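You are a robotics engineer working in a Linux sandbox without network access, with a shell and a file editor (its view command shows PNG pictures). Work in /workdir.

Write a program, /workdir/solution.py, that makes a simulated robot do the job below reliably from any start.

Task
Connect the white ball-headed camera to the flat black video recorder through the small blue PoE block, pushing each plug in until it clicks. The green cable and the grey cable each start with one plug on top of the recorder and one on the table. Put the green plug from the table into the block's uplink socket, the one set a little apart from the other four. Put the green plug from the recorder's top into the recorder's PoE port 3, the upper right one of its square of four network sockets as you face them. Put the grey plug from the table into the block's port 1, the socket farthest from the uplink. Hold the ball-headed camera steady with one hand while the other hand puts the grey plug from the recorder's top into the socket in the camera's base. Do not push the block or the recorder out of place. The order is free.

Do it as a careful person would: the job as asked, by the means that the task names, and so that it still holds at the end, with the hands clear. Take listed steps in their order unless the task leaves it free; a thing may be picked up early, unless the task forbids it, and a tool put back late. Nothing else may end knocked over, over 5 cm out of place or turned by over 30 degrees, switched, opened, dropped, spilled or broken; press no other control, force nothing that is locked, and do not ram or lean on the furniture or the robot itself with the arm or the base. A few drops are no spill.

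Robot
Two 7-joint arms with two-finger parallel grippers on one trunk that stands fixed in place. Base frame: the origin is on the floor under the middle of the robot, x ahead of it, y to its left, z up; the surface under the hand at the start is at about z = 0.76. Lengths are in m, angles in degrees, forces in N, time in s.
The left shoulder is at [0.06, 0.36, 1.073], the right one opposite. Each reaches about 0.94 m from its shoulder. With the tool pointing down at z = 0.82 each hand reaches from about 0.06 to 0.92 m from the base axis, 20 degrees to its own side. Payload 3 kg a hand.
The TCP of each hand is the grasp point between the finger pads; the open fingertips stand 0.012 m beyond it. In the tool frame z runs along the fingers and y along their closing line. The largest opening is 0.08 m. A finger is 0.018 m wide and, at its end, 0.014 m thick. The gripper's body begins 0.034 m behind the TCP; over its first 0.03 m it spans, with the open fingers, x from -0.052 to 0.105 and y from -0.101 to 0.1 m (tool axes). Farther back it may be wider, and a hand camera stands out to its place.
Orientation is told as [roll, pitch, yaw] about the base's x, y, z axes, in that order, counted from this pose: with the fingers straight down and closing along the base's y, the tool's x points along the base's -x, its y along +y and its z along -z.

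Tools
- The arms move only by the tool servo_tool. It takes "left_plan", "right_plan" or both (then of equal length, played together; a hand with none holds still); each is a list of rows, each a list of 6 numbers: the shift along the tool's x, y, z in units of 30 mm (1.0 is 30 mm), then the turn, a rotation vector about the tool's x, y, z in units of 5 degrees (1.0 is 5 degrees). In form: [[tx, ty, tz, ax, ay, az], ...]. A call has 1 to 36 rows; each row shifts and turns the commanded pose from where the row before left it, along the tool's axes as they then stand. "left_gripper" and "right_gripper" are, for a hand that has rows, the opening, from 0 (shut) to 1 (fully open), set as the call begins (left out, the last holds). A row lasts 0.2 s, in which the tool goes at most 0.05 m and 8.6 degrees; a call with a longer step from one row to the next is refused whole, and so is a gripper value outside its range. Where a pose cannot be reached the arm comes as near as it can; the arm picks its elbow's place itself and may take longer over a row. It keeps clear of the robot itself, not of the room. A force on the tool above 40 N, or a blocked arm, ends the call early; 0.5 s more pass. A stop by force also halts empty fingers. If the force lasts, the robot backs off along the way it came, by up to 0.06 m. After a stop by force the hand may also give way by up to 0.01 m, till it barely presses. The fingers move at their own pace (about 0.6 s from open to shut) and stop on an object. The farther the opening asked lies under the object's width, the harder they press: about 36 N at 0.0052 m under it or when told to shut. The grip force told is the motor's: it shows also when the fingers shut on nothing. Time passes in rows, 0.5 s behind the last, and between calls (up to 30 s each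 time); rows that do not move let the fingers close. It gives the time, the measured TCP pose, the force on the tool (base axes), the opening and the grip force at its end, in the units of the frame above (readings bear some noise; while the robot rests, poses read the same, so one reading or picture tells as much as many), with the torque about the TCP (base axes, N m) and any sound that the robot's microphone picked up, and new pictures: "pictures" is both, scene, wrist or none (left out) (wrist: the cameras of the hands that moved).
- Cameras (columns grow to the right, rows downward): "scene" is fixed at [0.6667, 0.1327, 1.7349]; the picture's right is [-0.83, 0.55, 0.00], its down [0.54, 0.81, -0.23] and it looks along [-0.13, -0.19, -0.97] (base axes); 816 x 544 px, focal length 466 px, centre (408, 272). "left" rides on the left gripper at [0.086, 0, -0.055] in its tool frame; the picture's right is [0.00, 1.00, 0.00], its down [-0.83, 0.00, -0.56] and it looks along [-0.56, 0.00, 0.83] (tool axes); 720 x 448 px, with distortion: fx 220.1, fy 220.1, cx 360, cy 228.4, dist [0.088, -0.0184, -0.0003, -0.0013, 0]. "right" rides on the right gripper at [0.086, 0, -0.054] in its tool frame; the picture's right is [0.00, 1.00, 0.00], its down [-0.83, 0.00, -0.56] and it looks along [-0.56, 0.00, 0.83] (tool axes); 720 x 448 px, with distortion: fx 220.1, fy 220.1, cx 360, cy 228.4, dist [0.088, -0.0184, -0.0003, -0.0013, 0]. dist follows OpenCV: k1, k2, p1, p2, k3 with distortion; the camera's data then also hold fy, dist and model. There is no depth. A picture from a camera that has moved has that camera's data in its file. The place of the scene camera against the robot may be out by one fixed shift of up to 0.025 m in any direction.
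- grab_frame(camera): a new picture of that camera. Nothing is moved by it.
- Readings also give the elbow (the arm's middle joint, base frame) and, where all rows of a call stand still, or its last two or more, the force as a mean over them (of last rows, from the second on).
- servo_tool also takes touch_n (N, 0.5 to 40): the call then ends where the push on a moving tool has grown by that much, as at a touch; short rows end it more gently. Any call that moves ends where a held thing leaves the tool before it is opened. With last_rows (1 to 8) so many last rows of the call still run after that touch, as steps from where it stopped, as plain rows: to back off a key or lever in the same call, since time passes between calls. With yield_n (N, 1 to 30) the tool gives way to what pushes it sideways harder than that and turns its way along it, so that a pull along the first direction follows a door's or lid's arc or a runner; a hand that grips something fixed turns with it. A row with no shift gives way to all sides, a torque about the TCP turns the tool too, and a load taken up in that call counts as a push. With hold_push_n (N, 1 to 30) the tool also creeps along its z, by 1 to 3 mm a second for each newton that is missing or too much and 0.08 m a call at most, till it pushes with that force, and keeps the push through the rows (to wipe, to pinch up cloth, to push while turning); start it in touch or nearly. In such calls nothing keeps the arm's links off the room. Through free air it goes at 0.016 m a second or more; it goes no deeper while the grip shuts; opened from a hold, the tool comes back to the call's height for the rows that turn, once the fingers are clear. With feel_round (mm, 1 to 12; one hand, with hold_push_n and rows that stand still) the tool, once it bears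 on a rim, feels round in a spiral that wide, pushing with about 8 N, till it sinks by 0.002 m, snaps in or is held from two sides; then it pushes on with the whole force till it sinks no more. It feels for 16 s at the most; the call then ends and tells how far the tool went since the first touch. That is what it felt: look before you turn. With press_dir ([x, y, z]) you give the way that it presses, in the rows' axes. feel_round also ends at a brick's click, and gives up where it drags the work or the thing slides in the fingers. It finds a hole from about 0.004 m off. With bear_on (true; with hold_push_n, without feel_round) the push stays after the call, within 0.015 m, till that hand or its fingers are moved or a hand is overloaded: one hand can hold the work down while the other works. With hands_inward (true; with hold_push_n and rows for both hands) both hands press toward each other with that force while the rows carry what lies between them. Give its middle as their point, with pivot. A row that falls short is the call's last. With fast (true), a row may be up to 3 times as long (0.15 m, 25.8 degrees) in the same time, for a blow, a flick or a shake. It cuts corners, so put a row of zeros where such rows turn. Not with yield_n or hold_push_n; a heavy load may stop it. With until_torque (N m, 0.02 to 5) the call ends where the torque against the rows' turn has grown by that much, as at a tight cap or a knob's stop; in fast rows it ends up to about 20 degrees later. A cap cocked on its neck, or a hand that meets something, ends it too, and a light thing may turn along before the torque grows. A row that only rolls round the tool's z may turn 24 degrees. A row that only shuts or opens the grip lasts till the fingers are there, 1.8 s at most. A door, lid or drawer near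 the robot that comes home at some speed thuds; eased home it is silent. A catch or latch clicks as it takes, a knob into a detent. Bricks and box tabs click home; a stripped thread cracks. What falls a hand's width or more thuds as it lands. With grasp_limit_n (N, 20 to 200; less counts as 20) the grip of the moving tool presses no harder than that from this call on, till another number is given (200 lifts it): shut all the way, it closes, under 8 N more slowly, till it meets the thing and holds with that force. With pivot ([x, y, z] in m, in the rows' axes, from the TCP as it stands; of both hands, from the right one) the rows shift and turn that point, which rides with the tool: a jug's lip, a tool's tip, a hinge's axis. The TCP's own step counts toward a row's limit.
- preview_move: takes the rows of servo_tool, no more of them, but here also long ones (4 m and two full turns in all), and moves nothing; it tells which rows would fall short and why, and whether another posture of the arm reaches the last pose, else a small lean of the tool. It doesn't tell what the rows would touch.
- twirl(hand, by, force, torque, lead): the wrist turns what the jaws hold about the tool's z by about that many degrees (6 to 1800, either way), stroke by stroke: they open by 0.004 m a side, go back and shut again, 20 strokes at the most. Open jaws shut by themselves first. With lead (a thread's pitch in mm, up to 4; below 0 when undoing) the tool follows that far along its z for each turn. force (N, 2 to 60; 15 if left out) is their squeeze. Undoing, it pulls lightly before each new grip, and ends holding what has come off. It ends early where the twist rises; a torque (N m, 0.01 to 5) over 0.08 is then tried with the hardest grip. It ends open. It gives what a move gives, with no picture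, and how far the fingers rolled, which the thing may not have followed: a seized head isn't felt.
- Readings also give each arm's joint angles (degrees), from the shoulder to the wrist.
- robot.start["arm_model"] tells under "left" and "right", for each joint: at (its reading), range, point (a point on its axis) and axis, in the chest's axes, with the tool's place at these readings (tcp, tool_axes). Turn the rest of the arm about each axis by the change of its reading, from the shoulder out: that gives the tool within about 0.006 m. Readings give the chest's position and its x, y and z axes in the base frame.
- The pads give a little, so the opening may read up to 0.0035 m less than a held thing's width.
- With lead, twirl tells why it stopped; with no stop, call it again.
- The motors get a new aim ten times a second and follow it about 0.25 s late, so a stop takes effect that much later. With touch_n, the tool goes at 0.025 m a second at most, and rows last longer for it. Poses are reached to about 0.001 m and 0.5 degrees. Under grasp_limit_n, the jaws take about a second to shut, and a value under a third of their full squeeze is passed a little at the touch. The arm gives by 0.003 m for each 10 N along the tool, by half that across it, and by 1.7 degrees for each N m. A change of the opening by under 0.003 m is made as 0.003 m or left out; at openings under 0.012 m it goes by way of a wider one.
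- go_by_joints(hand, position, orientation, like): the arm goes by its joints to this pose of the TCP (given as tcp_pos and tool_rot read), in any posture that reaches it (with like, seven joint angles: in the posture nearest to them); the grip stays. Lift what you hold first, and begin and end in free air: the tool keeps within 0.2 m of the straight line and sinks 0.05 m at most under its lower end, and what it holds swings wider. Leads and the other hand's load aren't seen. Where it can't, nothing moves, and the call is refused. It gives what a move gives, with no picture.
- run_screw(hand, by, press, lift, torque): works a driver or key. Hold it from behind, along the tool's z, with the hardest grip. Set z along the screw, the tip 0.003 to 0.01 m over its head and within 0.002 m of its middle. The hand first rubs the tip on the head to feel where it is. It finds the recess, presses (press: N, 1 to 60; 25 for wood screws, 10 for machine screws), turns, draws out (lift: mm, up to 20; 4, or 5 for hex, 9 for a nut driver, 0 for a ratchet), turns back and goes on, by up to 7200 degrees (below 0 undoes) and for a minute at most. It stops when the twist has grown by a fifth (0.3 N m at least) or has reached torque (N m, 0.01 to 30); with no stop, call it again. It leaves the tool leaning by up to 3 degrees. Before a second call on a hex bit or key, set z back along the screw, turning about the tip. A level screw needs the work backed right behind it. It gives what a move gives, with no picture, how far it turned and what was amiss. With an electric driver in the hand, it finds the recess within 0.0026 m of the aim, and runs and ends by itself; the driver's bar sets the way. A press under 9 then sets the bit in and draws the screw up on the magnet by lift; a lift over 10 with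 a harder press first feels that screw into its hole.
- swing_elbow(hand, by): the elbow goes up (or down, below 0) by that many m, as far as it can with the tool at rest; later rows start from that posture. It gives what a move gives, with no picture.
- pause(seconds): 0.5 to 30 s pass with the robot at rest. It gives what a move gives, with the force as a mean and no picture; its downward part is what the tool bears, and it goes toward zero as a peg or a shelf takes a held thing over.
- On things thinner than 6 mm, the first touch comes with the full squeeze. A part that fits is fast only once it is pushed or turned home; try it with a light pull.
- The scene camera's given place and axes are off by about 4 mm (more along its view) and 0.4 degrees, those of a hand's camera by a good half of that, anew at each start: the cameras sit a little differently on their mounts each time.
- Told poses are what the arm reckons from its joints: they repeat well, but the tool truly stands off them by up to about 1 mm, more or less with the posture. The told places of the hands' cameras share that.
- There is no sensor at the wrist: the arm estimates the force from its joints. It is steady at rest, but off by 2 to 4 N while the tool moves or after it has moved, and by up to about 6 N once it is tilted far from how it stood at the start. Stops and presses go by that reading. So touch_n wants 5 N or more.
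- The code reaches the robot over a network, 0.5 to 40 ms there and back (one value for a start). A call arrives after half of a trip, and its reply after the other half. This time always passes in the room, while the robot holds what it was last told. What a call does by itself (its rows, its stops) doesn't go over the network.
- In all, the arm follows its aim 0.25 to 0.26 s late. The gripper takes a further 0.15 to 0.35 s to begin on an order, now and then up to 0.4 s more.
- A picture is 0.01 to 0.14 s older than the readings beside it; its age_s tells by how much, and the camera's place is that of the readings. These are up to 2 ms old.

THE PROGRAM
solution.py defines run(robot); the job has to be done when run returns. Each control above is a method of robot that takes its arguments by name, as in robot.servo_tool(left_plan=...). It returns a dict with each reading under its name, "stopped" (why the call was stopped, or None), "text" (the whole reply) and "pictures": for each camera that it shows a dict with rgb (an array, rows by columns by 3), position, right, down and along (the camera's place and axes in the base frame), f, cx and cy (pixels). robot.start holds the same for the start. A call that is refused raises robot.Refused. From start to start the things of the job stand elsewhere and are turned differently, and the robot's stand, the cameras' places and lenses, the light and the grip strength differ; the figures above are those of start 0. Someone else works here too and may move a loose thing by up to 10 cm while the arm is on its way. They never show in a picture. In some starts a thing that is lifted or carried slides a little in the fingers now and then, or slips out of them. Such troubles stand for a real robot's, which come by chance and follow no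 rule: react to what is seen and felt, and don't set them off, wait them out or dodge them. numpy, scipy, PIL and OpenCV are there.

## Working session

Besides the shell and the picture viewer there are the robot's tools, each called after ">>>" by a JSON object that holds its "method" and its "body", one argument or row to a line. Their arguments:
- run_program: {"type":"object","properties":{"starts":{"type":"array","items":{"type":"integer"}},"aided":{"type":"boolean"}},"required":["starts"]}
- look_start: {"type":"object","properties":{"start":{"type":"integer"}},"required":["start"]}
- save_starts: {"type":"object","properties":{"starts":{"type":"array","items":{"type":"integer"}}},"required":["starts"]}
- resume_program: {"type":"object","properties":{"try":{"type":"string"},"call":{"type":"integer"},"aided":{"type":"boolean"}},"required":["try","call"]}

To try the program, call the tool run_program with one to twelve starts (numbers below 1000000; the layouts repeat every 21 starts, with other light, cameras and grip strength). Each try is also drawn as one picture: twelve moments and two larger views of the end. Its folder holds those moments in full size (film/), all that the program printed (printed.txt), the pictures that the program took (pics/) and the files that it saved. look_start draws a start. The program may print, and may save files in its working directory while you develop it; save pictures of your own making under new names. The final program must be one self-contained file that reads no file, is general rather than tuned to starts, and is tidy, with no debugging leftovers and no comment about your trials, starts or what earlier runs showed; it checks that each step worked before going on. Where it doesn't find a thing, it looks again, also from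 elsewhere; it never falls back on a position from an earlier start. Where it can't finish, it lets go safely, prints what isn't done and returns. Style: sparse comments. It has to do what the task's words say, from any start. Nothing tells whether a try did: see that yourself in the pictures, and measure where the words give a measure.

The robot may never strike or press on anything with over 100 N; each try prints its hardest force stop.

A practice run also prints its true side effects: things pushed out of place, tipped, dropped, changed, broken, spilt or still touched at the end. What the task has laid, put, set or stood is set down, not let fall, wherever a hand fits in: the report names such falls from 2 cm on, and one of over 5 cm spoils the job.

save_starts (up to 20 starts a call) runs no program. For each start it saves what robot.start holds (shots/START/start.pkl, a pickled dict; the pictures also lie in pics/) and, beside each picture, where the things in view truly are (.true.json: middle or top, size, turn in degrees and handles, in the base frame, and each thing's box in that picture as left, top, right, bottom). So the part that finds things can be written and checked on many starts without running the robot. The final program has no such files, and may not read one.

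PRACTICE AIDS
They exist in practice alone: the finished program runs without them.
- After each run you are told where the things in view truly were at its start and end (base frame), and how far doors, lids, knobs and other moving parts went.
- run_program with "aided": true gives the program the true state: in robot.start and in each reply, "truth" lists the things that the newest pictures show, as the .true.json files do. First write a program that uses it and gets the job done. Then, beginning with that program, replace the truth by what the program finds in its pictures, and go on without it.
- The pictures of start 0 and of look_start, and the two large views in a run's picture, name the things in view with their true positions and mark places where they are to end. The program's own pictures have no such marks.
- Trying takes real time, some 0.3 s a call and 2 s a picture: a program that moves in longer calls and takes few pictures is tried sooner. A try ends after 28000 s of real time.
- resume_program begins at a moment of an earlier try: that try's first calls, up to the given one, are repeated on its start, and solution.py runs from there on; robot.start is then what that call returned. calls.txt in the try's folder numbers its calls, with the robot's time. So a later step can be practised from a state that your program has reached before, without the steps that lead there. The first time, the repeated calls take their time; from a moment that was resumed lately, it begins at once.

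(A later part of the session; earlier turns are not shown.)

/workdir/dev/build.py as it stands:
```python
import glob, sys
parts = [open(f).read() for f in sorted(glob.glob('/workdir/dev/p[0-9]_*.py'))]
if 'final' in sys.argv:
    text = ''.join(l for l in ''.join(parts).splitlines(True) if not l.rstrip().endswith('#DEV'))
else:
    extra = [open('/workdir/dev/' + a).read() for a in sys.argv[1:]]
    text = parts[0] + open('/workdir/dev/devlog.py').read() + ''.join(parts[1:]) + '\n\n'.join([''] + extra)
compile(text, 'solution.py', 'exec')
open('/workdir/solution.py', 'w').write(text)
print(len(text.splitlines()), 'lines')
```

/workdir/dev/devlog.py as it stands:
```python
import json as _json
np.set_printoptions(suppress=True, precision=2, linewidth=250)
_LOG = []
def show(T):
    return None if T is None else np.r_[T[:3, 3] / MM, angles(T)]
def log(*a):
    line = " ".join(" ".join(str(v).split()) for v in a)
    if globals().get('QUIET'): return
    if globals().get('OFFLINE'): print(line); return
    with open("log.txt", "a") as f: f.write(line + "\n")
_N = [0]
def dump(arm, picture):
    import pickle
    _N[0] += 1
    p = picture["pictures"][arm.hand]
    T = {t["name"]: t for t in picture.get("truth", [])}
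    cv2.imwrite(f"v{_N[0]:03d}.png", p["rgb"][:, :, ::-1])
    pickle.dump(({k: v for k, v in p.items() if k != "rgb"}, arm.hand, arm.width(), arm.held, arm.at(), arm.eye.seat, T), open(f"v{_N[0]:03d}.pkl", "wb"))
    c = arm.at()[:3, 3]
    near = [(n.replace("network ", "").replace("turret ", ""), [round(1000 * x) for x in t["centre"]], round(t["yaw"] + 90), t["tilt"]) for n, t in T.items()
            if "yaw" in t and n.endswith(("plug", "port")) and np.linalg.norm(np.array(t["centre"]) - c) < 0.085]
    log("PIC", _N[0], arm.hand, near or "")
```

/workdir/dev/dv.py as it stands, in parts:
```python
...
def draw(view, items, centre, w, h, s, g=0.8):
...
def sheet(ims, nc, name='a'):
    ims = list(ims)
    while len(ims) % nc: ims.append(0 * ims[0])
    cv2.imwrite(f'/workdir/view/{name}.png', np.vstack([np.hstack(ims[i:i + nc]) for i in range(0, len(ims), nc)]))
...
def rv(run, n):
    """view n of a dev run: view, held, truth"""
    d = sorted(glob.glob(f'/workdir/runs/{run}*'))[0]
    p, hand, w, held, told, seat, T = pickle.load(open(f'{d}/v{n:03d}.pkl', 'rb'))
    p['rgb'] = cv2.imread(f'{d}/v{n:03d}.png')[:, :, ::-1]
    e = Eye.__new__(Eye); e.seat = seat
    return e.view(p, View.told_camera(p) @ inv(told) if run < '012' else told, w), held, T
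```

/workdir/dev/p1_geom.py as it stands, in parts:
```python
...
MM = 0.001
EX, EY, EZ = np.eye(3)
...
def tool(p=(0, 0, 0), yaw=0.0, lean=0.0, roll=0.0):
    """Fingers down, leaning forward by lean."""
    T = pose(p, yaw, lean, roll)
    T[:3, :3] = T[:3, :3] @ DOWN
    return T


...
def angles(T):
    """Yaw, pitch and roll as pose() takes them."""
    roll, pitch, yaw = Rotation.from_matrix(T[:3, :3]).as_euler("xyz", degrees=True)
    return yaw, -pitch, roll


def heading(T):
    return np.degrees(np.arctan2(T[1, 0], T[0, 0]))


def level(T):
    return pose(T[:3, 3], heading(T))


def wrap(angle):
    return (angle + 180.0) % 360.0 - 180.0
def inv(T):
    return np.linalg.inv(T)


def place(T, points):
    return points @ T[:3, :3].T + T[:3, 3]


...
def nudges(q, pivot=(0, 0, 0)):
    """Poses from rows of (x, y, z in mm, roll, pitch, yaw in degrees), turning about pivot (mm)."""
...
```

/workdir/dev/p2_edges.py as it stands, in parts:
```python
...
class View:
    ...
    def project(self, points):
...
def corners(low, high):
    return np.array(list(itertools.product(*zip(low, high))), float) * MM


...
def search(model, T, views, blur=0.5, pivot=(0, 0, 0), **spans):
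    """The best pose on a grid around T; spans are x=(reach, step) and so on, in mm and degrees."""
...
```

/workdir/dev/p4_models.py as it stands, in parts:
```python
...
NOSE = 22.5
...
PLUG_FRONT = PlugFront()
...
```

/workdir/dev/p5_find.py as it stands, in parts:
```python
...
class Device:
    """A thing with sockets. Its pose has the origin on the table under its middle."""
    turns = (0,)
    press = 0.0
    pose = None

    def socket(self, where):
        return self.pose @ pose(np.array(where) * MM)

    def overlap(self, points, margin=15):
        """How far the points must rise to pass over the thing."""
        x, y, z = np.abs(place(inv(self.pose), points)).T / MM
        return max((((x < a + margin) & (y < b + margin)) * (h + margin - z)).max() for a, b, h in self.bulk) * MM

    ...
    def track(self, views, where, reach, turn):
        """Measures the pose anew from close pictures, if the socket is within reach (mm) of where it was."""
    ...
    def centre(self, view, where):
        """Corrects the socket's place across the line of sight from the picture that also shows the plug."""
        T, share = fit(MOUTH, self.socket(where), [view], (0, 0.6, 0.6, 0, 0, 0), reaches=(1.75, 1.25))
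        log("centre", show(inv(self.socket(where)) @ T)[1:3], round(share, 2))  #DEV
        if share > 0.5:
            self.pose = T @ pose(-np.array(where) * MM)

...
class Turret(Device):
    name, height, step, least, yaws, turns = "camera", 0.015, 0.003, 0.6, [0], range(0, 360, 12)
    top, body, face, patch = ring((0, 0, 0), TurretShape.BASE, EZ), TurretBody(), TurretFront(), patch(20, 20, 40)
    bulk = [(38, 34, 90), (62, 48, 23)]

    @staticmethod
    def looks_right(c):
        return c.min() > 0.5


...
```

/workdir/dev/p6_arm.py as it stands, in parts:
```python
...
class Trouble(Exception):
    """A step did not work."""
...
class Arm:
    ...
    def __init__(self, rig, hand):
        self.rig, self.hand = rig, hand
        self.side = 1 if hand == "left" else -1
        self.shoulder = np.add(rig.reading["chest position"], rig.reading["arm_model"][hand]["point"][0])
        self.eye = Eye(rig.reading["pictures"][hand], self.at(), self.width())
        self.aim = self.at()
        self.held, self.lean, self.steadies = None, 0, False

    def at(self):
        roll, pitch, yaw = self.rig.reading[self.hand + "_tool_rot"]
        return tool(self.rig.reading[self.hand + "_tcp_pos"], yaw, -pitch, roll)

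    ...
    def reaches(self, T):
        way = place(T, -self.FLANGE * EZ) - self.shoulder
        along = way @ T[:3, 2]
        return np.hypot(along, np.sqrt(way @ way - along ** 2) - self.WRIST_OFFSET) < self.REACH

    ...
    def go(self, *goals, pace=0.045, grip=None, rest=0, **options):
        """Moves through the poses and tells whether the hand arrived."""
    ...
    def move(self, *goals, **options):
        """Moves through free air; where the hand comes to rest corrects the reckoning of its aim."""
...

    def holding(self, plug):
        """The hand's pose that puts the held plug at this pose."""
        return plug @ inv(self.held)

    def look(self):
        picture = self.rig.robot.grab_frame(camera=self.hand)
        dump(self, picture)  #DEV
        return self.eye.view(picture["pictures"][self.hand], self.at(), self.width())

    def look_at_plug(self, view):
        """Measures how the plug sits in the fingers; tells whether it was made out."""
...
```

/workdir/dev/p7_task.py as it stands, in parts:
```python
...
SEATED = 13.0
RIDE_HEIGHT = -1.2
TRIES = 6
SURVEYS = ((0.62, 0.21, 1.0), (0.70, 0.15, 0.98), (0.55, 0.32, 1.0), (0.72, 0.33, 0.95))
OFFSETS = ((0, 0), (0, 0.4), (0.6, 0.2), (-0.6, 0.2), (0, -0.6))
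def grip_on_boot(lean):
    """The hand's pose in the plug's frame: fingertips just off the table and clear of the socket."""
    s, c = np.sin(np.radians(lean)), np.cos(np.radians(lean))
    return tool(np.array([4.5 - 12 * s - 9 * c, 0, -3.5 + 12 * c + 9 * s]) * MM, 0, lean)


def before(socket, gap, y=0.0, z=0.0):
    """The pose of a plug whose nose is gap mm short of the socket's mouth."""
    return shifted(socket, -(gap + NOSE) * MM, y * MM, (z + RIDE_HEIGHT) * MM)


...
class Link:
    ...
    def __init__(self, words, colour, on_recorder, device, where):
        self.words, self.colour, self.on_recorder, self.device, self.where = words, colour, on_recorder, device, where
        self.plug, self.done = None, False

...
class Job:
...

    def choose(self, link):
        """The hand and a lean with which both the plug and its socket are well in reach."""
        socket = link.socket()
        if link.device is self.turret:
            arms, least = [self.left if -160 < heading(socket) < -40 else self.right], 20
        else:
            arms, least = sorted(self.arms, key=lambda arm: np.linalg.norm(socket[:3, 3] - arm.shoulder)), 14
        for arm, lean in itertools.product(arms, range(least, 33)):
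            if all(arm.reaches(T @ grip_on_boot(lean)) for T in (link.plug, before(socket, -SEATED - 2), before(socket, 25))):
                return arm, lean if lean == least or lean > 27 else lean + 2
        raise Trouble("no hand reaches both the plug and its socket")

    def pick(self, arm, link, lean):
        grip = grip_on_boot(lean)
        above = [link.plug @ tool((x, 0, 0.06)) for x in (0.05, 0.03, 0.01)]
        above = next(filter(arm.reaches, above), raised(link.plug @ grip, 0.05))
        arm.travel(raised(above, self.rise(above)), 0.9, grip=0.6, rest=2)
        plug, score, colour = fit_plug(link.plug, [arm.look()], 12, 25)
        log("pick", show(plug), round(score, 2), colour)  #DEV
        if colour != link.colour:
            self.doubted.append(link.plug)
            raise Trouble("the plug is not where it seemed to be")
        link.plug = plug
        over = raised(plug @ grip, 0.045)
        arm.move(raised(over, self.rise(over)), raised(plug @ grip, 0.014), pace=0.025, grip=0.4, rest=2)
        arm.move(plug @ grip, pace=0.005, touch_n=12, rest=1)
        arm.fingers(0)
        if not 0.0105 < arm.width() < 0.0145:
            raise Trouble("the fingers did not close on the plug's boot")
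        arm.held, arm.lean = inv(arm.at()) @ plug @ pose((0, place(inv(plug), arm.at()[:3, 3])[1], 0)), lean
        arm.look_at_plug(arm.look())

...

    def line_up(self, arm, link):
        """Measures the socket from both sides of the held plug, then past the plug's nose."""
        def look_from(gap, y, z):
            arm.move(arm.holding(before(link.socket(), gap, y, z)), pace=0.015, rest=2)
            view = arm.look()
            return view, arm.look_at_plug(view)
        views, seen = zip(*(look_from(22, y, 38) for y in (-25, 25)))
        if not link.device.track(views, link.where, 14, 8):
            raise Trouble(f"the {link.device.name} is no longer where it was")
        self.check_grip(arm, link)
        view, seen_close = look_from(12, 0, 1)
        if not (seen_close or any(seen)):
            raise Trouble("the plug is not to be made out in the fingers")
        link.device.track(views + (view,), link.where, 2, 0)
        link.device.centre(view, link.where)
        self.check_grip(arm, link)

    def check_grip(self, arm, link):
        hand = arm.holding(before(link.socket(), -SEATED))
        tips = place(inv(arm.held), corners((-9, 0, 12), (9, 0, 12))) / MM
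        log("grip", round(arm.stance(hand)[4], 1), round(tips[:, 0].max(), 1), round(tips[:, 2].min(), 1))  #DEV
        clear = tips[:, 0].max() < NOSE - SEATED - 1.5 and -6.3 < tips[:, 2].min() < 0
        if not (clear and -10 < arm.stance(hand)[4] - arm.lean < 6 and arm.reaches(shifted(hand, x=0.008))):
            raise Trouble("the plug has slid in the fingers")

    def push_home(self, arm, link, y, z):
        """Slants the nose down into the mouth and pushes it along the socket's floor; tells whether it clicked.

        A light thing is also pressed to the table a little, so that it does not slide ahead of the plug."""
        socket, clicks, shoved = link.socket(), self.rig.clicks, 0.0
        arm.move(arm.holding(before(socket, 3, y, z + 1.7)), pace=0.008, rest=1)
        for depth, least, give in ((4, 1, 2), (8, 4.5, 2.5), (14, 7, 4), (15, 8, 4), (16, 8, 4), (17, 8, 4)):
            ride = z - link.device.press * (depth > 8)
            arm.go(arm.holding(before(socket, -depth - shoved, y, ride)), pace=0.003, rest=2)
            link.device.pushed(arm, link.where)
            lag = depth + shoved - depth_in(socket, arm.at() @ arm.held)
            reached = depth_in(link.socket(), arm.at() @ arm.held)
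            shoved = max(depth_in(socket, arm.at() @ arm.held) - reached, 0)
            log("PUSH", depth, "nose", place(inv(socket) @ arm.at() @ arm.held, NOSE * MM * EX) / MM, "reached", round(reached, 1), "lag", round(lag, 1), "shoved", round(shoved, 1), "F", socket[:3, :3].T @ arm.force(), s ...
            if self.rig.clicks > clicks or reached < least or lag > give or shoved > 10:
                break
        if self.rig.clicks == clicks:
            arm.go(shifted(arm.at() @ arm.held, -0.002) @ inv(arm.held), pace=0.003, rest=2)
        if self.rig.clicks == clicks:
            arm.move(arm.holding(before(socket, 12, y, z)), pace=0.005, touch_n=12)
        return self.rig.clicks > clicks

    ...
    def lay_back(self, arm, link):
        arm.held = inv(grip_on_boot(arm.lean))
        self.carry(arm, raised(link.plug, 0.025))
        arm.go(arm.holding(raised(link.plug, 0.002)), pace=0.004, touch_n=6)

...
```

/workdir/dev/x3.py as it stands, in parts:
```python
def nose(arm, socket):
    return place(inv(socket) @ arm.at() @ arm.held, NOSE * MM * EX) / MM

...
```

View /workdir/runs/017_start33/film.png

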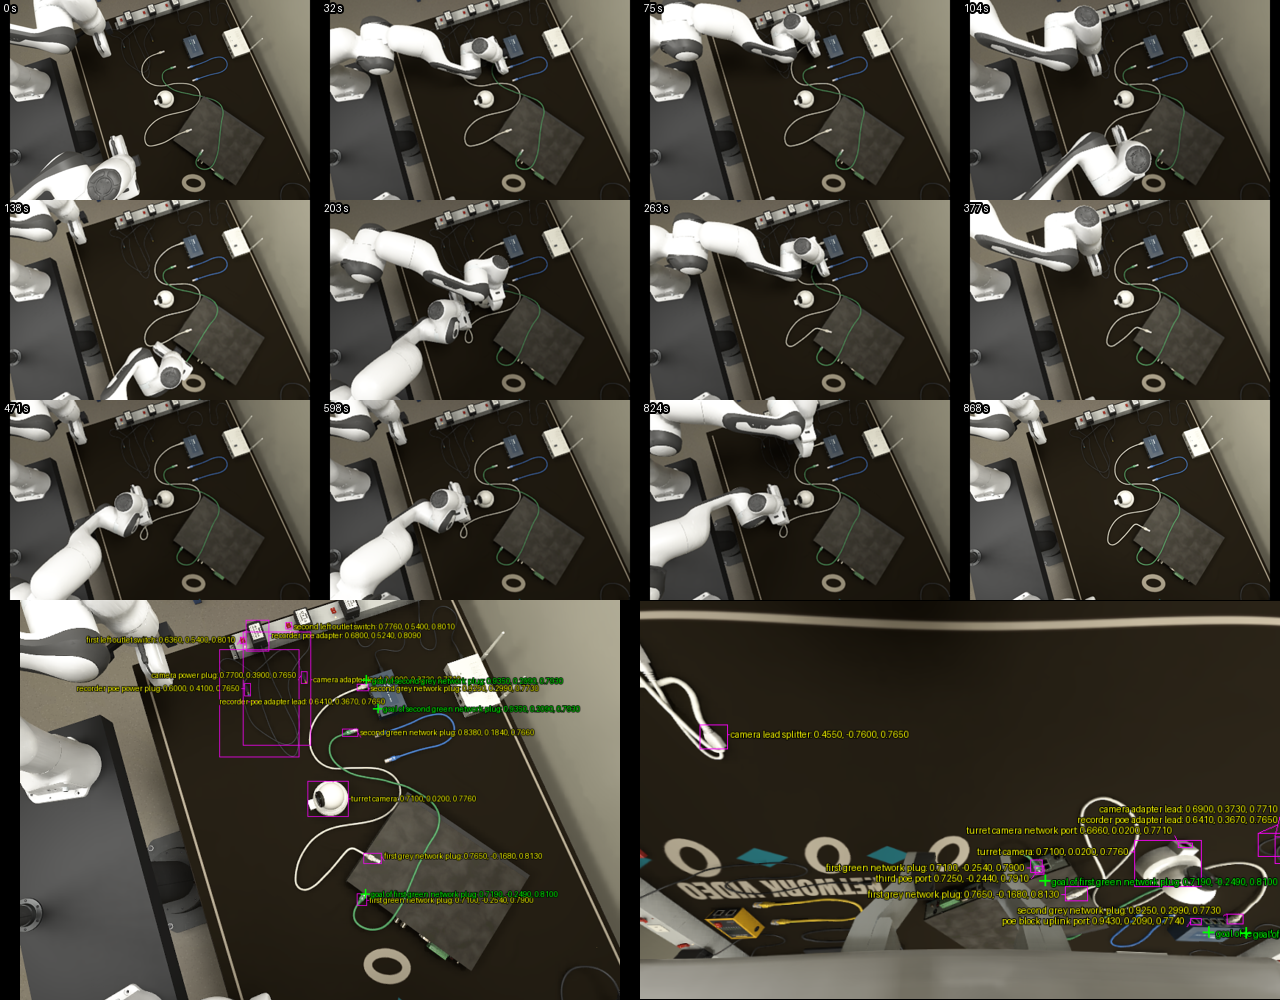

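```bash
cd /workdir; cat > dev/t_slide.py <<'EOF'
import sys,glob,re,ast
for d in sorted(sum([glob.glob(f'/workdir/runs/{a}*') for a in sys.argv[1:]],[])):
    s=int(d.split('start')[1])
    try: L=open(d+'/log.txt').read().splitlines()
    except FileNotFoundError: continue
    out=[]; cur=None; lean={}; gf={}
    for i,l in enumerate(L):
        w=l.split()
        if w[0]=='connect':
            name={'uplink':'second green','1':'second grey','3':'first green','camera':'first grey'}[w[-3]]
            cur=[{'uplink':'U','1':'P1','3':'P3','camera':'T'}[w[-3]]+w[-2][0]+w[-1]]; hand=w[-2]; out.append(cur)
        if w[0]=='go':
            v=re.search(r'\[([^\]]*)\]',l).group(1).split(); lean[w[1]]=float(v[4])
            m=re.search(r'F \[[^\]]*\] (\S+) (\S+)',l); gf[w[1]]=(float(m.group(1)),float(m.group(2)))
        if w[0]=='PIC' and cur is not None and i+1<len(L) and L[i+1].startswith('held') and len(cur)<5:
            m=re.search(r"\('%s plug', \[[^\]]*\], (-?\d+), (-?\d+)\)"%name,l)
            if len(cur)==1: cur.append(f'{gf[hand][1]:.0f}N')
            cur.append(round(int(m.group(2))-90-lean[hand]+float(re.search(r'\d+$',cur[0]).group(0))) if m else None)
    print(d.split('/')[-1],f'L{s%21}',' | '.join(' '.join(map(str,c)) for c in out))
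EOF
python3 dev/t_slide.py 014 016 017 | cut -c1-330
```

```text
014_start0 L0 Ul14 35N 1 1 1 | P1l14 36N -1 0 0 | P3r14 36N 5 6 6 | Tr20 36N -1 -1 -2
014_start14 L14 Ul14 32N 1 1 1 | P1l14 33N -1 0 -1 | P3r14 33N 4 4 4 | Tr20 33N -1 0 -1
014_start17 L17 Ul14 34N 1 2 1 | P1l14 34N -1 -1 -1 | P3r14 34N 4 4 4 | Tr20 34N -1 -1 -1
014_start4 L4 Ul28 40N 1 1 1 | P1l23 40N -1 -1 -1 | P3r14 40N 4 5 5 | Tr20 40N -1 -2
014_start8 L8 Ul14 29N 1 0 0 | P1l14 29N -1 0 0 | P3r14 29N 5 4 4 | Tl21 29N -1 | Tl20 | Tl20 29N -18
014_start9 L9 Ul14 39N 1 1 1 | P1l14 39N -1 -1 -1 | P3r14 39N 4 4 4 | Tr20 39N -1 -1 -1
016_start21 L0 Ul14 36N 1 1 1 | P1l14 36N -1 -1 -1 | P3r14 36N 5 5 5 | Tr20 36N -1 -1 -1
016_start22 L1 Ul14 40N 1 1 1 | P1l14 40N -1 2 2 | P3r14 40N 5 5 7 | Tr20 40N 1 3 4
016_start23 L2 P1l14 36N -1 0 0 | P3r14 36N 5 5 5 | Tr20 36N -1 -2 -1
016_start24 L3 Ul14 46N 1 1 1 | P1l14 45N -1 0 -1 | P3r14 45N 5 5 5 | Tr20 45N -1 -1 -1
016_start25 L4 Ul26 45N 1 1 1 | P1l21 45N 0 3 3 | P3r14 45N 4 9 8 | Tr20 | P1l22 45N 0 1 0 | Tr20 | Tr20 45N -1 -1 -1
016_start26 L5 Ul14 38N 1 1 1 | P1l14 38N -1 0 0 | P3r14 38N 5 5 5 | Tr20 38N -1 0 -1
016_start27 L6 Ul14 33N 1 1 1 | P1l14 33N -1 -1 -1 | P3r14 33N 4 5 5 | Tr20 33N -1 -1 -1
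016_start28 L7 Ul14 35N 1 2 2 | P1l14 35N -1 22 23 | P3r14 35N 4 4 4 | Tr20 35N -1 4 4
016_start29 L8 Ul14 29N 1 1 1 | P1l14 29N -1 0 -1 | P3r14 29N 5 7 8 | Tl20 29N -1 -1 -1
016_start31 L10 Ul14 43N 1 1 1 | P1l14 43N 0 -1 -1 | P3r14 43N 5 5 5 | Tr20 43N -1 -1 -1
017_start33 L12 Ul29 39N 1 5 5 | P1l25 39N -1 -1 -1 | P3r14 39N 4 3 3 | Tr20 38N -1 13 | Ul28 40N 1 20 20 | Tr20 38N 7 9 | Ul28 39N 5 5 6 | Tr20 39N 5 9 | Ul29 39N 6 8 8 | Tr20 40N 4 5 | Ul28 39N 5 6 6 | Tr20 40N 4 5 | Ul29 39N 5 24 | Tr20 39N 4 9
017_start34 L13 Ul14 34N 1 2 2 | P1l14 34N -1 -1 -1 | P3r14 35N 4 4 4 | Tr20 34N -1 -1 -1
017_start37 L16 Ul14 30N 1 1 2 | P1l14 29N -1 -1 -1 | P3r14 29N 4 4 4 | Tr20 29N -1 -1 -1
017_start43 L1 Ul14 39N 1 1 0 | P1l14 39N -1 0 -1 | P3r14 39N 5 5 5 | Tr20 39N 1 2 2
017_start44 L2 Ul14 33N 1 1 1 | P1l14 33N -1 -1 -1 | P3r14 33N 5 5 5 | Tr20 33N -1 -1 -1
017_start46 L4 Ul29 37N 1 1 1 | P1l24 37N -1 -1 -1 | P3r14 37N 4 4 4 | Tr20 37N -1 -1 -1
017_start49 L7 Ul14 41N 1 1 1 | P1l14 41N -1 -2 -1 | P3r14 40N 4 4 4 | Tr20 41N -1 -2 -2
017_start50 L8 Ul14 32N 1 1 1 | P1l14 32N -1 -1 0 | P3r14 32N 5 5 5 | Tl20 32N -1 -1 -1
```

```bash
cd /workdir
time python3 dev/t_held.py 017 | cut -c1-160 | head -50
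```

```text
150 ok 0.98
0 11 8 old 0.95 1.43 new 1.1 0.26 dz 0.08
11 14 22 old 0.11 2.05 new 0.22 0.33 dz 0.05
14 17 23 old 0.27 1.67 new 0.59 0.81 dz 0.05
17 40 94 old 0.0 3.37 new 0.14 0.57 dz 0.06
('017_start33', 4, 0, 6, 1) [-0. -0.  0.]
('017_start33', 5, 0, 6, 5) [-0. -0.  0.]
('017_start33', 13, 1, 14, -1) [-0.08  2.93 -0.03]
('017_start33', 37, 1, 26, 18) [ 0.03 14.81  3.87]
('017_start43', 4, 1, 21, 1) [-0.    0.4  -0.38]
real	0m6.027s
user	0m10.543s
sys	0m0.824s
```

```bash
cd /workdir; cat > dev/t_a.py <<'EOF'
exec(open('/workdir/dev/dv.py').read())
class A: GRIP_POINT=Arm.GRIP_POINT; hide_plug=lambda s,v:None
ims=[]
for run,n in (('017_start33',4),('017_start33',5),('017_start33',7),('017_start33',13),('017_start46',4),('017_start46',7)):
    v,held,T=rv(run,n)
    s=A(); s.held=held
    Arm.look_at_plug(s,v)
    P=v.hand@s.held
    c=v.project(place(P,np.array([0.008,0,0.003])))
    ims+= [draw(v,[],c,60,50,7), draw(v,[(PLUG_FRONT,P,(0,0,255))],c,60,50,7)]
sheet([ims[i] for i in (0,2,4,1,3,5,6,8,10,7,9,11)],3)
EOF
python3 dev/t_a.py
```

```text
held [-0.02 -0.08 -0.53 -0.03 3.07 0. ] nose [-0.05 -0.09 0.68] 0.58 0.59
held [ 0.13 0.49 -0.2 -0.01 9.25 0. ] nose [-0.16 0.48 3.41] 0.36 0.5
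held [ 0.09 -0.08 -0.69 -0.02 5.39 0. ] nose [-0.01 -0.09 1.43] 0.72 0.88
held [ 0.15 -0.05 -1.21 -0.01 3.01 0. ] nose [ 0.12 -0.05 -0.03] 0.55 0.76
held [-0.02 -0.05 -0.54 -0. 2.22 0. ] nose [-0.04 -0.05 0.33] 0.7 0.86
held [-0.01 0.07 0.03 0.02 0.24 -0. ] nose [-0.01 0.07 0.13] 0.73 0.86
```

View /workdir/view/a.png

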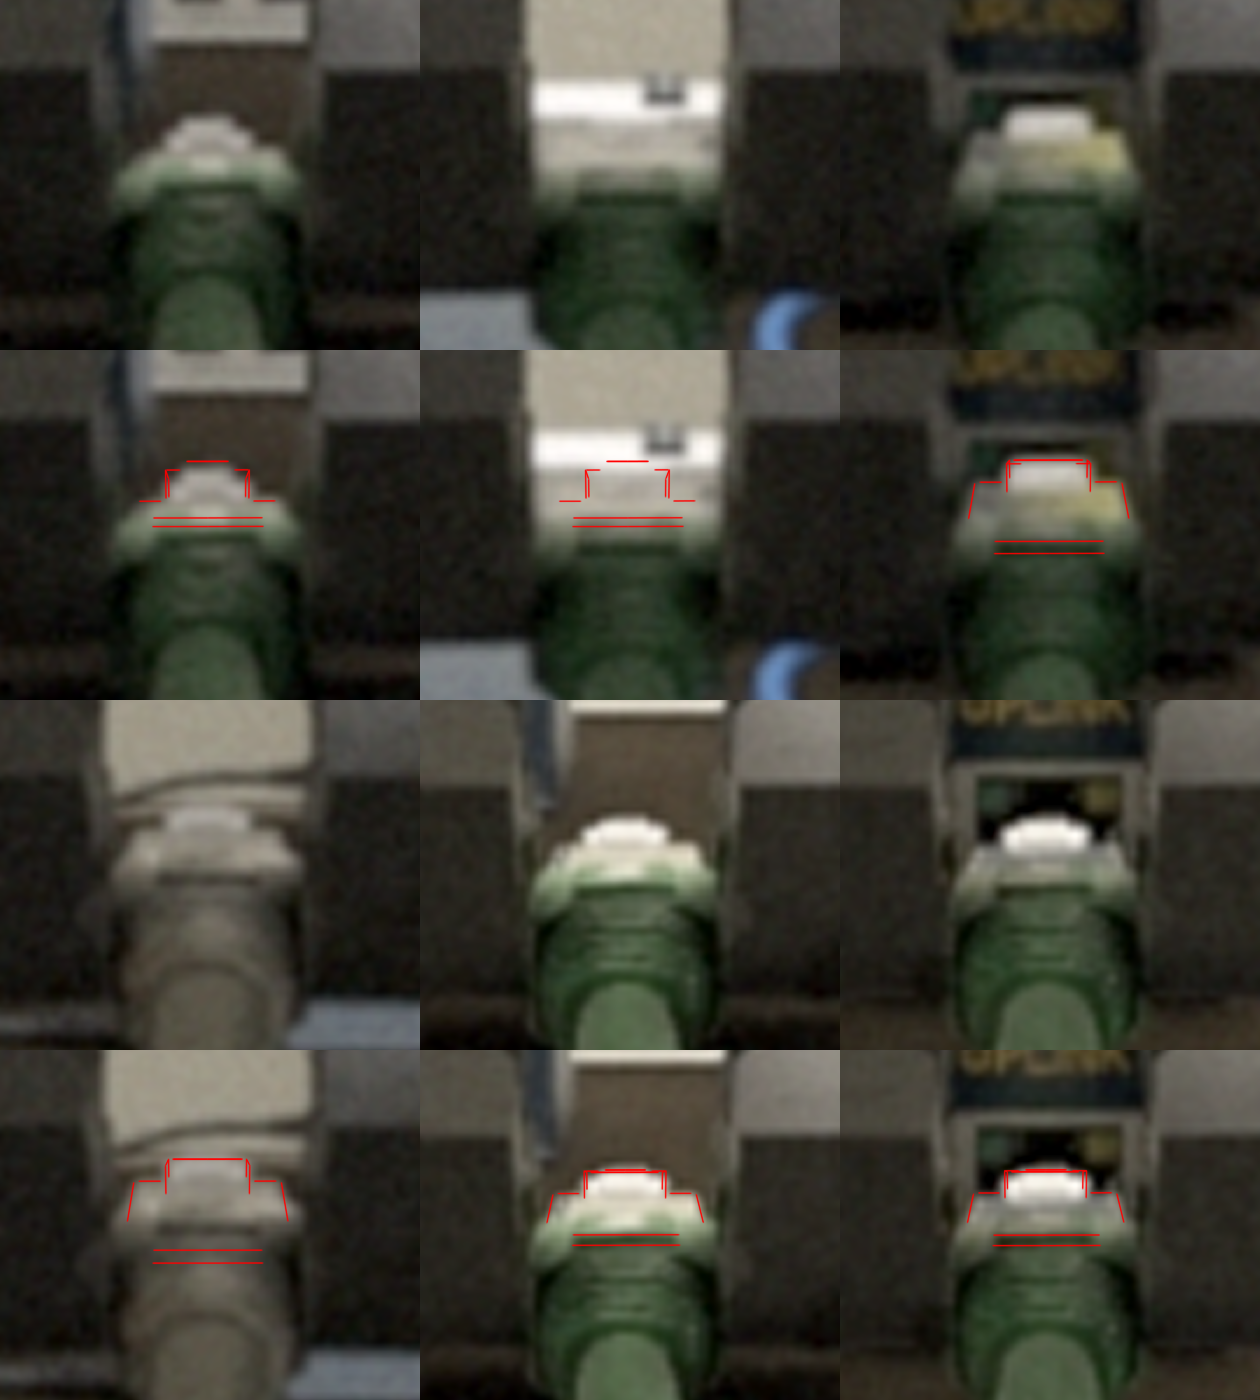

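```bash
cd /workdir; python3 - <<'EOF'
import re
def sub(f, a, b):
    s=open(f).read(); assert s.count(a)==1,(f,a,s.count(a)); open(f,'w').write(s.replace(a,b))
P6,P7,P5,P1='dev/p6_arm.py','dev/p7_task.py','dev/p5_find.py','dev/p1_geom.py'
sub(P1,'''def level(T):
    return pose(T[:3, 3], heading(T))


''','')
sub(P6,"self.held, self.lean, self.steadies = None, 0, False","self.held, self.least_lean, self.steadies = None, 0, False")
sub(P6,'''    def holding(self, plug):
        """The hand's pose that puts the held plug at this pose."""
        return plug @ inv(self.held)
''','''    def slant(self):
        """How far the held plug's nose has to point up for the hand to keep its least lean."""
        return self.least_lean - angles(inv(self.held) @ tool())[1]

    def holding(self, plug):
        """The hand's pose that puts the held plug's nose where it is at this pose."""
        return plug @ nudges((0, 0, 0, 0, max(self.slant(), 0), 0), NOSE * EX)[0] @ inv(self.held)
''')
sub(P5,'''    press = 0.0
    pose = None
''','''    least_lean, best_lean, press = 4, 14, 0.0
    pose = None
''')
sub(P5,'''    bulk = [(38, 34, 90), (62, 48, 23)]
''','''    bulk = [(38, 34, 90), (62, 48, 23)]
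    least_lean, best_lean = 15, 20
''')
sub(P7,"TRIES = 6\n","MOST_LEAN = 29\nTRIES = 6\n")
sub(P7,"self.plug, self.done = None, False","self.plug, self.grip, self.done = None, None, False")
s=open(P7).read()
a=s.index("    def choose("); b=s.index("    def pick(")
s=s[:a]+'''    def choose(self, link):
        """The hand, and its lean for the grip, with which both the plug and its socket are in reach."""
        socket, device = link.socket(), link.device
        arms = sorted(self.arms, key=lambda arm: np.linalg.norm(socket[:3, 3] - arm.shoulder))
        if device is self.turret:
            arms = [self.left if -160 < heading(socket) < -40 else self.right]
        for arm in arms:
            leans = [lean for lean in range(device.least_lean, MOST_LEAN + 1)
                     if all(arm.reaches(before(socket, gap) @ grip_on_boot(lean)) for gap in (2 - SEATED, 25))]
            grips = [lean for lean in leans if arm.reaches(link.plug @ grip_on_boot(lean))]
            if grips:
                arm.least_lean = leans[0]
                laid_back = link.grip is not None  # such a plug tends to rest nose up
                wish = max(device.best_lean, leans[0] + 4) + 5 * laid_back
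                return arm, min(grips, key=lambda lean: abs(lean - wish))
        raise Trouble("no hand reaches both the plug and its socket")

'''+s[b:]
a=s.index("    def line_up("); b=s.index("    def push_home(")
s=s[:a]+'''    def line_up(self, arm, link):
        """Measures the socket from both sides of the held plug, then past the plug's nose."""
        views, seen = [], False
        for y in (-25, 25):
            arm.go(arm.holding(before(link.socket(), 22, y, 38)), pace=0.015, rest=2)
            views.append(arm.look())
            seen |= arm.look_at_plug(views[-1])
        if not link.device.track(views, link.where, 14, 8):
            raise Trouble(f"the {link.device.name} is no longer where it was")
        self.check_grip(arm, 8)
        arm.move(arm.holding(before(link.socket(), 12, 0, 1)), pace=0.015, rest=2)
        view = arm.look()
        if not (arm.look_at_plug(view) or seen):
            raise Trouble("the plug is not to be made out in the fingers")
        link.device.track(views + [view], link.where, 2, 0)
        link.device.centre(view, link.where)
        self.check_grip(arm, 4)

    def check_grip(self, arm, most_slant):
        tips = place(inv(arm.held), corners((-9, 0, 12), (9, 0, 12))) / MM
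        log("grip", arm.least_lean, round(arm.slant(), 1), round(tips[:, 0].max(), 1), round(tips[:, 2].min(), 1))  #DEV
        clear = tips[:, 0].max() < NOSE - SEATED - 1.5 and -6.3 < tips[:, 2].min() < 0
        if not (clear and arm.least_lean - MOST_LEAN - 3 < arm.slant() < most_slant):
            raise Trouble("the plug has slid in the fingers")

'''+s[b:]
open(P7,'w').write(s)
sub(P7,"        arm.held, arm.lean = inv(arm.at()) @ plug @ pose((0, place(inv(plug), arm.at()[:3, 3])[1], 0)), lean\n",
 "        arm.held, link.grip = inv(arm.at()) @ plug @ pose((0, place(inv(plug), arm.at()[:3, 3])[1], 0)), grip\n")
sub(P7,"arm.held = inv(grip_on_boot(arm.lean))","arm.held = inv(link.grip)")
EOF
cat > dev/x5.py <<'EOF'
# experiment: every plug goes in slanted by ~4.5 degrees
_line_up = Job.line_up
def line_up(self, arm, link):
    arm.least_lean = 0
    _line_up(self, arm, link)
    arm.least_lean = angles(inv(arm.held) @ tool())[1] + (4.5 if link.device is not self.block or self.block.pose[0,3] < 0.95 else 0)
    log("slant", arm.slant())
Job.line_up = line_up
EOF
python3 dev/build.py x5.py
```

```text
1075 lines
```

>>> {"method": "run_program", "body": {
  "starts": [3,5,6],
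  "aided": true
}}

```text
start 3: the program ran to its end; ended at 268 s after 139 calls; force stops 0; side effects: none; picture: runs/018_start3/film.png
truly, at the start (base frame, m): second green network plug middle [0.77, 0.18, 0.765], turned -90.0 degrees; poe block uplink port middle [0.893, 0.209, 0.774], turned -90.0 degrees; first green network plug middle [0.741, -0.306, 0.813], turned -55.0 degrees; third poe port middle [0.675, -0.244, 0.791], turned -55.0 degrees; second grey network plug middle [0.74, 0.29, 0.765], turned -90.0 degrees; first poe block port middle [0.893, 0.299, 0.774], turned -90.0 degrees; turret camera middle [0.68, 0.029, 0.776], turned -80.0 degrees; first grey network plug middle [0.72, -0.18, 0.812], turned -90.0 degrees; turret camera network port middle [0.637, 0.021, 0.771], turned -80.0 degrees; grey network cable middle [0.608, -0.144, 0.769]; first grey network plug latch middle [0.733, -0.18, 0.816], turned to -0.0 degrees (shut 0.0, open 8.0); recorder poe adapter lead middle [0.591, 0.367, 0.765]; recorder poe power plug middle [0.55, 0.41, 0.765], turned 180.0 degrees; camera adapter lead middle [0.634, 0.372, 0.771]; first green network plug latch middle [0.752, -0.298, 0.819], turned to -0.0 degrees (shut 0.0, open 8.0); turret camera head middle [0.687, 0.03, 0.817], turned to -0.0 degrees (shut 0.0, open 60.0)
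truly, at the end (base frame, m): second green network plug middle [0.876, 0.208, 0.773], turned -89.0 degrees; poe block uplink port middle [0.894, 0.209, 0.774], turned -89.0 degrees; first green network plug middle [0.661, -0.254, 0.79], turned -55.0 degrees; second grey network plug middle [0.875, 0.298, 0.773], turned -89.0 degrees; first poe block port middle [0.893, 0.299, 0.774], turned -89.0 degrees; turret camera middle [0.682, 0.029, 0.776], turned -79.0 degrees; first grey network plug middle [0.621, 0.018, 0.77], turned -79.0 degrees; turret camera network port middle [0.638, 0.021, 0.771], turned -79.0 degrees; recorder poe power plug middle [0.55, 0.41, 0.765], turned 180.0 degrees; first left outlet switch middle [0.586, 0.54, 0.801], turned to 12.0 degrees (shut -12.0, open 12.0); recorder poe adapter middle [0.63, 0.524, 0.809], turned -90.0 degrees; recorder poe adapter lead middle [0.591, 0.367, 0.765]; camera adapter lead middle [0.634, 0.372, 0.771]; camera power plug middle [0.72, 0.39, 0.765], turned 180.0 degrees; second left outlet switch middle [0.726, 0.54, 0.801], turned to 12.0 degrees (shut -12.0, open 12.0); camera adapter middle [0.77, 0.528, 0.805], turned -90.0 degrees
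truly, parts that move: first grey network plug latch turns from 0 (shut) to 8 (open) degrees: -0 at the start, -0 to -0 on the way, -0 at the end; first green network plug latch turns from 0 (shut) to 8 (open) degrees: -0 at the start, -0 to -0 on the way, -0 at the end; turret camera head turns from 0 (shut) to 60 (open) degrees: -0 at the start, -0.1 to -0 on the way, -0 at the end; second grey network plug latch turns from 0 (shut) to 8 (open) degrees: -0 at the start, -0 to -0 on the way, -0 at the end; second green network plug latch turns from 0 (shut) to 8 (open) degrees: -0 at the start, -0 to -0 on the way, -0 at the end; first blue network plug latch turns from 0 (shut) to 8 (open) degrees: -0 at the start, -0 to -0 on the way, -0 at the end; second blue network plug latch turns from 0 (shut) to 8 (open) degrees: -0 at the start, -0 to -0 on the way, -0 at the end; first left outlet switch turns from -12 (shut) to 12 (open) degrees: 12 at the start, 12 to 12 on the way, 12 at the end
Trouble with the grey plug from the table in the block's port 1: the plug slipped out of the fingers.

start 5: the program ran to its end; ended at 235 s after 123 calls; force stops 0; side effects: none; picture: runs/018_start5/film.png
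truly, at the start (base frame, m): second green network plug middle [0.77, 0.23, 0.765], turned -90.0 degrees; poe block uplink port middle [0.893, 0.259, 0.774], turned -90.0 degrees; first green network plug middle [0.741, -0.256, 0.813], turned -55.0 degrees; third poe port middle [0.675, -0.194, 0.791], turned -55.0 degrees; second grey network plug middle [0.741, 0.34, 0.765], turned -90.0 degrees; first poe block port middle [0.893, 0.349, 0.774], turned -90.0 degrees; turret camera middle [0.671, 0.086, 0.776], turned -103.0 degrees; first grey network plug middle [0.72, -0.13, 0.812], turned -90.0 degrees; turret camera network port middle [0.628, 0.096, 0.771], turned -103.0 degrees; first grey network plug latch middle [0.734, -0.13, 0.816], turned to -0.0 degrees (shut 0.0, open 8.0); first green network plug latch middle [0.752, -0.248, 0.819], turned to -0.0 degrees (shut 0.0, open 8.0); grey network cable middle [0.611, -0.099, 0.772]; camera adapter lead middle [0.638, 0.427, 0.771]; recorder poe adapter lead middle [0.591, 0.417, 0.765]; second grey network plug latch middle [0.754, 0.34, 0.77], turned to -0.0 degrees (shut 0.0, open 8.0); recorder poe power plug middle [0.55, 0.46, 0.765], turned 180.0 degrees
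truly, at the end (base frame, m): second green network plug middle [0.876, 0.259, 0.773], turned -90.0 degrees; poe block uplink port middle [0.894, 0.259, 0.774], turned -90.0 degrees; first green network plug middle [0.661, -0.204, 0.79], turned -55.0 degrees; third poe port middle [0.675, -0.194, 0.791], turned -55.0 degrees; second grey network plug middle [0.876, 0.349, 0.773], turned -90.0 degrees; first poe block port middle [0.893, 0.349, 0.774], turned -90.0 degrees; turret camera middle [0.671, 0.086, 0.776], turned -103.0 degrees; first grey network plug middle [0.611, 0.1, 0.77], turned -103.0 degrees; recorder poe power plug middle [0.55, 0.46, 0.765], turned 180.0 degrees; recorder poe adapter lead middle [0.591, 0.417, 0.765]; first left outlet switch middle [0.586, 0.59, 0.801], turned to 12.0 degrees (shut -12.0, open 12.0); camera adapter lead middle [0.638, 0.427, 0.771]; recorder poe adapter middle [0.63, 0.574, 0.809], turned -90.0 degrees; camera power plug middle [0.72, 0.44, 0.765], turned 180.0 degrees; camera lead splitter middle [0.405, -0.71, 0.765], turned -90.0 degrees; camera power lead middle [0.398, -0.731, 0.766]
truly, parts that move: first grey network plug latch turns from 0 (shut) to 8 (open) degrees: -0 at the start, -0 to -0 on the way, -0 at the end; first green network plug latch turns from 0 (shut) to 8 (open) degrees: -0 at the start, -0 to 3.3 on the way, -0 at the end; second grey network plug latch turns from 0 (shut) to 8 (open) degrees: -0 at the start, -0 to 3.2 on the way, -0 at the end; turret camera head turns from 0 (shut) to 60 (open) degrees: -0 at the start, -0 to 0.2 on the way, 0.1 at the end; second green network plug latch turns from 0 (shut) to 8 (open) degrees: -0 at the start, -0 to -0 on the way, -0 at the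 end; first blue network plug latch turns from 0 (shut) to 8 (open) degrees: -0 at the start, -0 to -0 on the way, -0 at the end; second blue network plug latch turns from 0 (shut) to 8 (open) degrees: -0 at the start, -0 to -0 on the way, -0 at the end; first left outlet switch turns from -12 (shut) to 12 (open) degrees: 12 at the start, 12 to 12 on the way, 12 at the end

start 6: the program ran to its end; ended at 230 s after 123 calls; force stops 0; side effects: none; picture: runs/018_start6/film.png
truly, at the start (base frame, m): second green network plug middle [0.72, 0.23, 0.765], turned -90.0 degrees; poe block uplink port middle [0.843, 0.259, 0.774], turned -90.0 degrees; first green network plug middle [0.692, -0.256, 0.813], turned -55.0 degrees; second grey network plug middle [0.69, 0.34, 0.765], turned -90.0 degrees; first poe block port middle [0.843, 0.349, 0.774], turned -90.0 degrees; turret camera middle [0.61, 0.07, 0.776], turned -90.0 degrees; first grey network plug middle [0.67, -0.13, 0.812], turned -90.0 degrees; turret camera network port middle [0.566, 0.07, 0.771], turned -90.0 degrees; first grey network plug latch middle [0.683, -0.13, 0.816], turned to -0.0 degrees (shut 0.0, open 8.0); first green network plug latch middle [0.702, -0.248, 0.818], turned to -0.0 degrees (shut 0.0, open 8.0); green network cable middle [0.759, -0.078, 0.79]; recorder poe adapter lead middle [0.541, 0.417, 0.765]; camera adapter lead middle [0.59, 0.423, 0.771]; video recorder middle [0.804, -0.226, 0.783], turned -55.0 degrees; recorder poe power plug middle [0.5, 0.46, 0.765], turned 180.0 degrees; turret camera head middle [0.617, 0.07, 0.817], turned to -0.0 degrees (shut 0.0, open 60.0)
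truly, at the end (base frame, m): second green network plug middle [0.826, 0.259, 0.773], turned -90.0 degrees; poe block uplink port middle [0.843, 0.259, 0.774], turned -90.0 degrees; first green network plug middle [0.611, -0.204, 0.79], turned -55.0 degrees; third poe port middle [0.625, -0.194, 0.791], turned -55.0 degrees; second grey network plug middle [0.826, 0.349, 0.773], turned -90.0 degrees; first poe block port middle [0.843, 0.349, 0.774], turned -90.0 degrees; turret camera middle [0.61, 0.07, 0.776], turned -90.0 degrees; first grey network plug middle [0.548, 0.07, 0.77], turned -90.0 degrees; turret camera network port middle [0.566, 0.07, 0.771], turned -90.0 degrees; recorder poe power plug middle [0.5, 0.46, 0.765], turned 180.0 degrees; recorder poe adapter lead middle [0.541, 0.417, 0.765]; camera adapter lead middle [0.59, 0.423, 0.771]; recorder poe adapter middle [0.58, 0.574, 0.809], turned -90.0 degrees; first left outlet switch middle [0.536, 0.59, 0.801], turned to 12.0 degrees (shut -12.0, open 12.0); camera power plug middle [0.67, 0.44, 0.765], turned 180.0 degrees; second left outlet switch middle [0.676, 0.59, 0.801], turned to 12.0 degrees (shut -12.0, open 12.0)
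truly, parts that move: first grey network plug latch turns from 0 (shut) to 8 (open) degrees: -0 at the start, -0 to -0 on the way, -0 at the end; first green network plug latch turns from 0 (shut) to 8 (open) degrees: -0 at the start, -0 to -0 on the way, -0 at the end; turret camera head turns from 0 (shut) to 60 (open) degrees: -0 at the start, -0.3 to -0 on the way, -0.3 at the end; second green network plug latch turns from 0 (shut) to 8 (open) degrees: -0 at the start, -0 to -0 on the way, -0 at the end; second grey network plug latch turns from 0 (shut) to 8 (open) degrees: -0 at the start, -0 to -0 on the way, -0 at the end; first blue network plug latch turns from 0 (shut) to 8 (open) degrees: -0 at the start, -0 to -0 on the way, -0 at the end; second blue network plug latch turns from 0 (shut) to 8 (open) degrees: -0 at the start, -0 to -0 on the way, -0 at the end; first left outlet switch turns from -12 (shut) to 12 (open) degrees: 12 at the start, 12 to 12 on the way, 12 at the end
```

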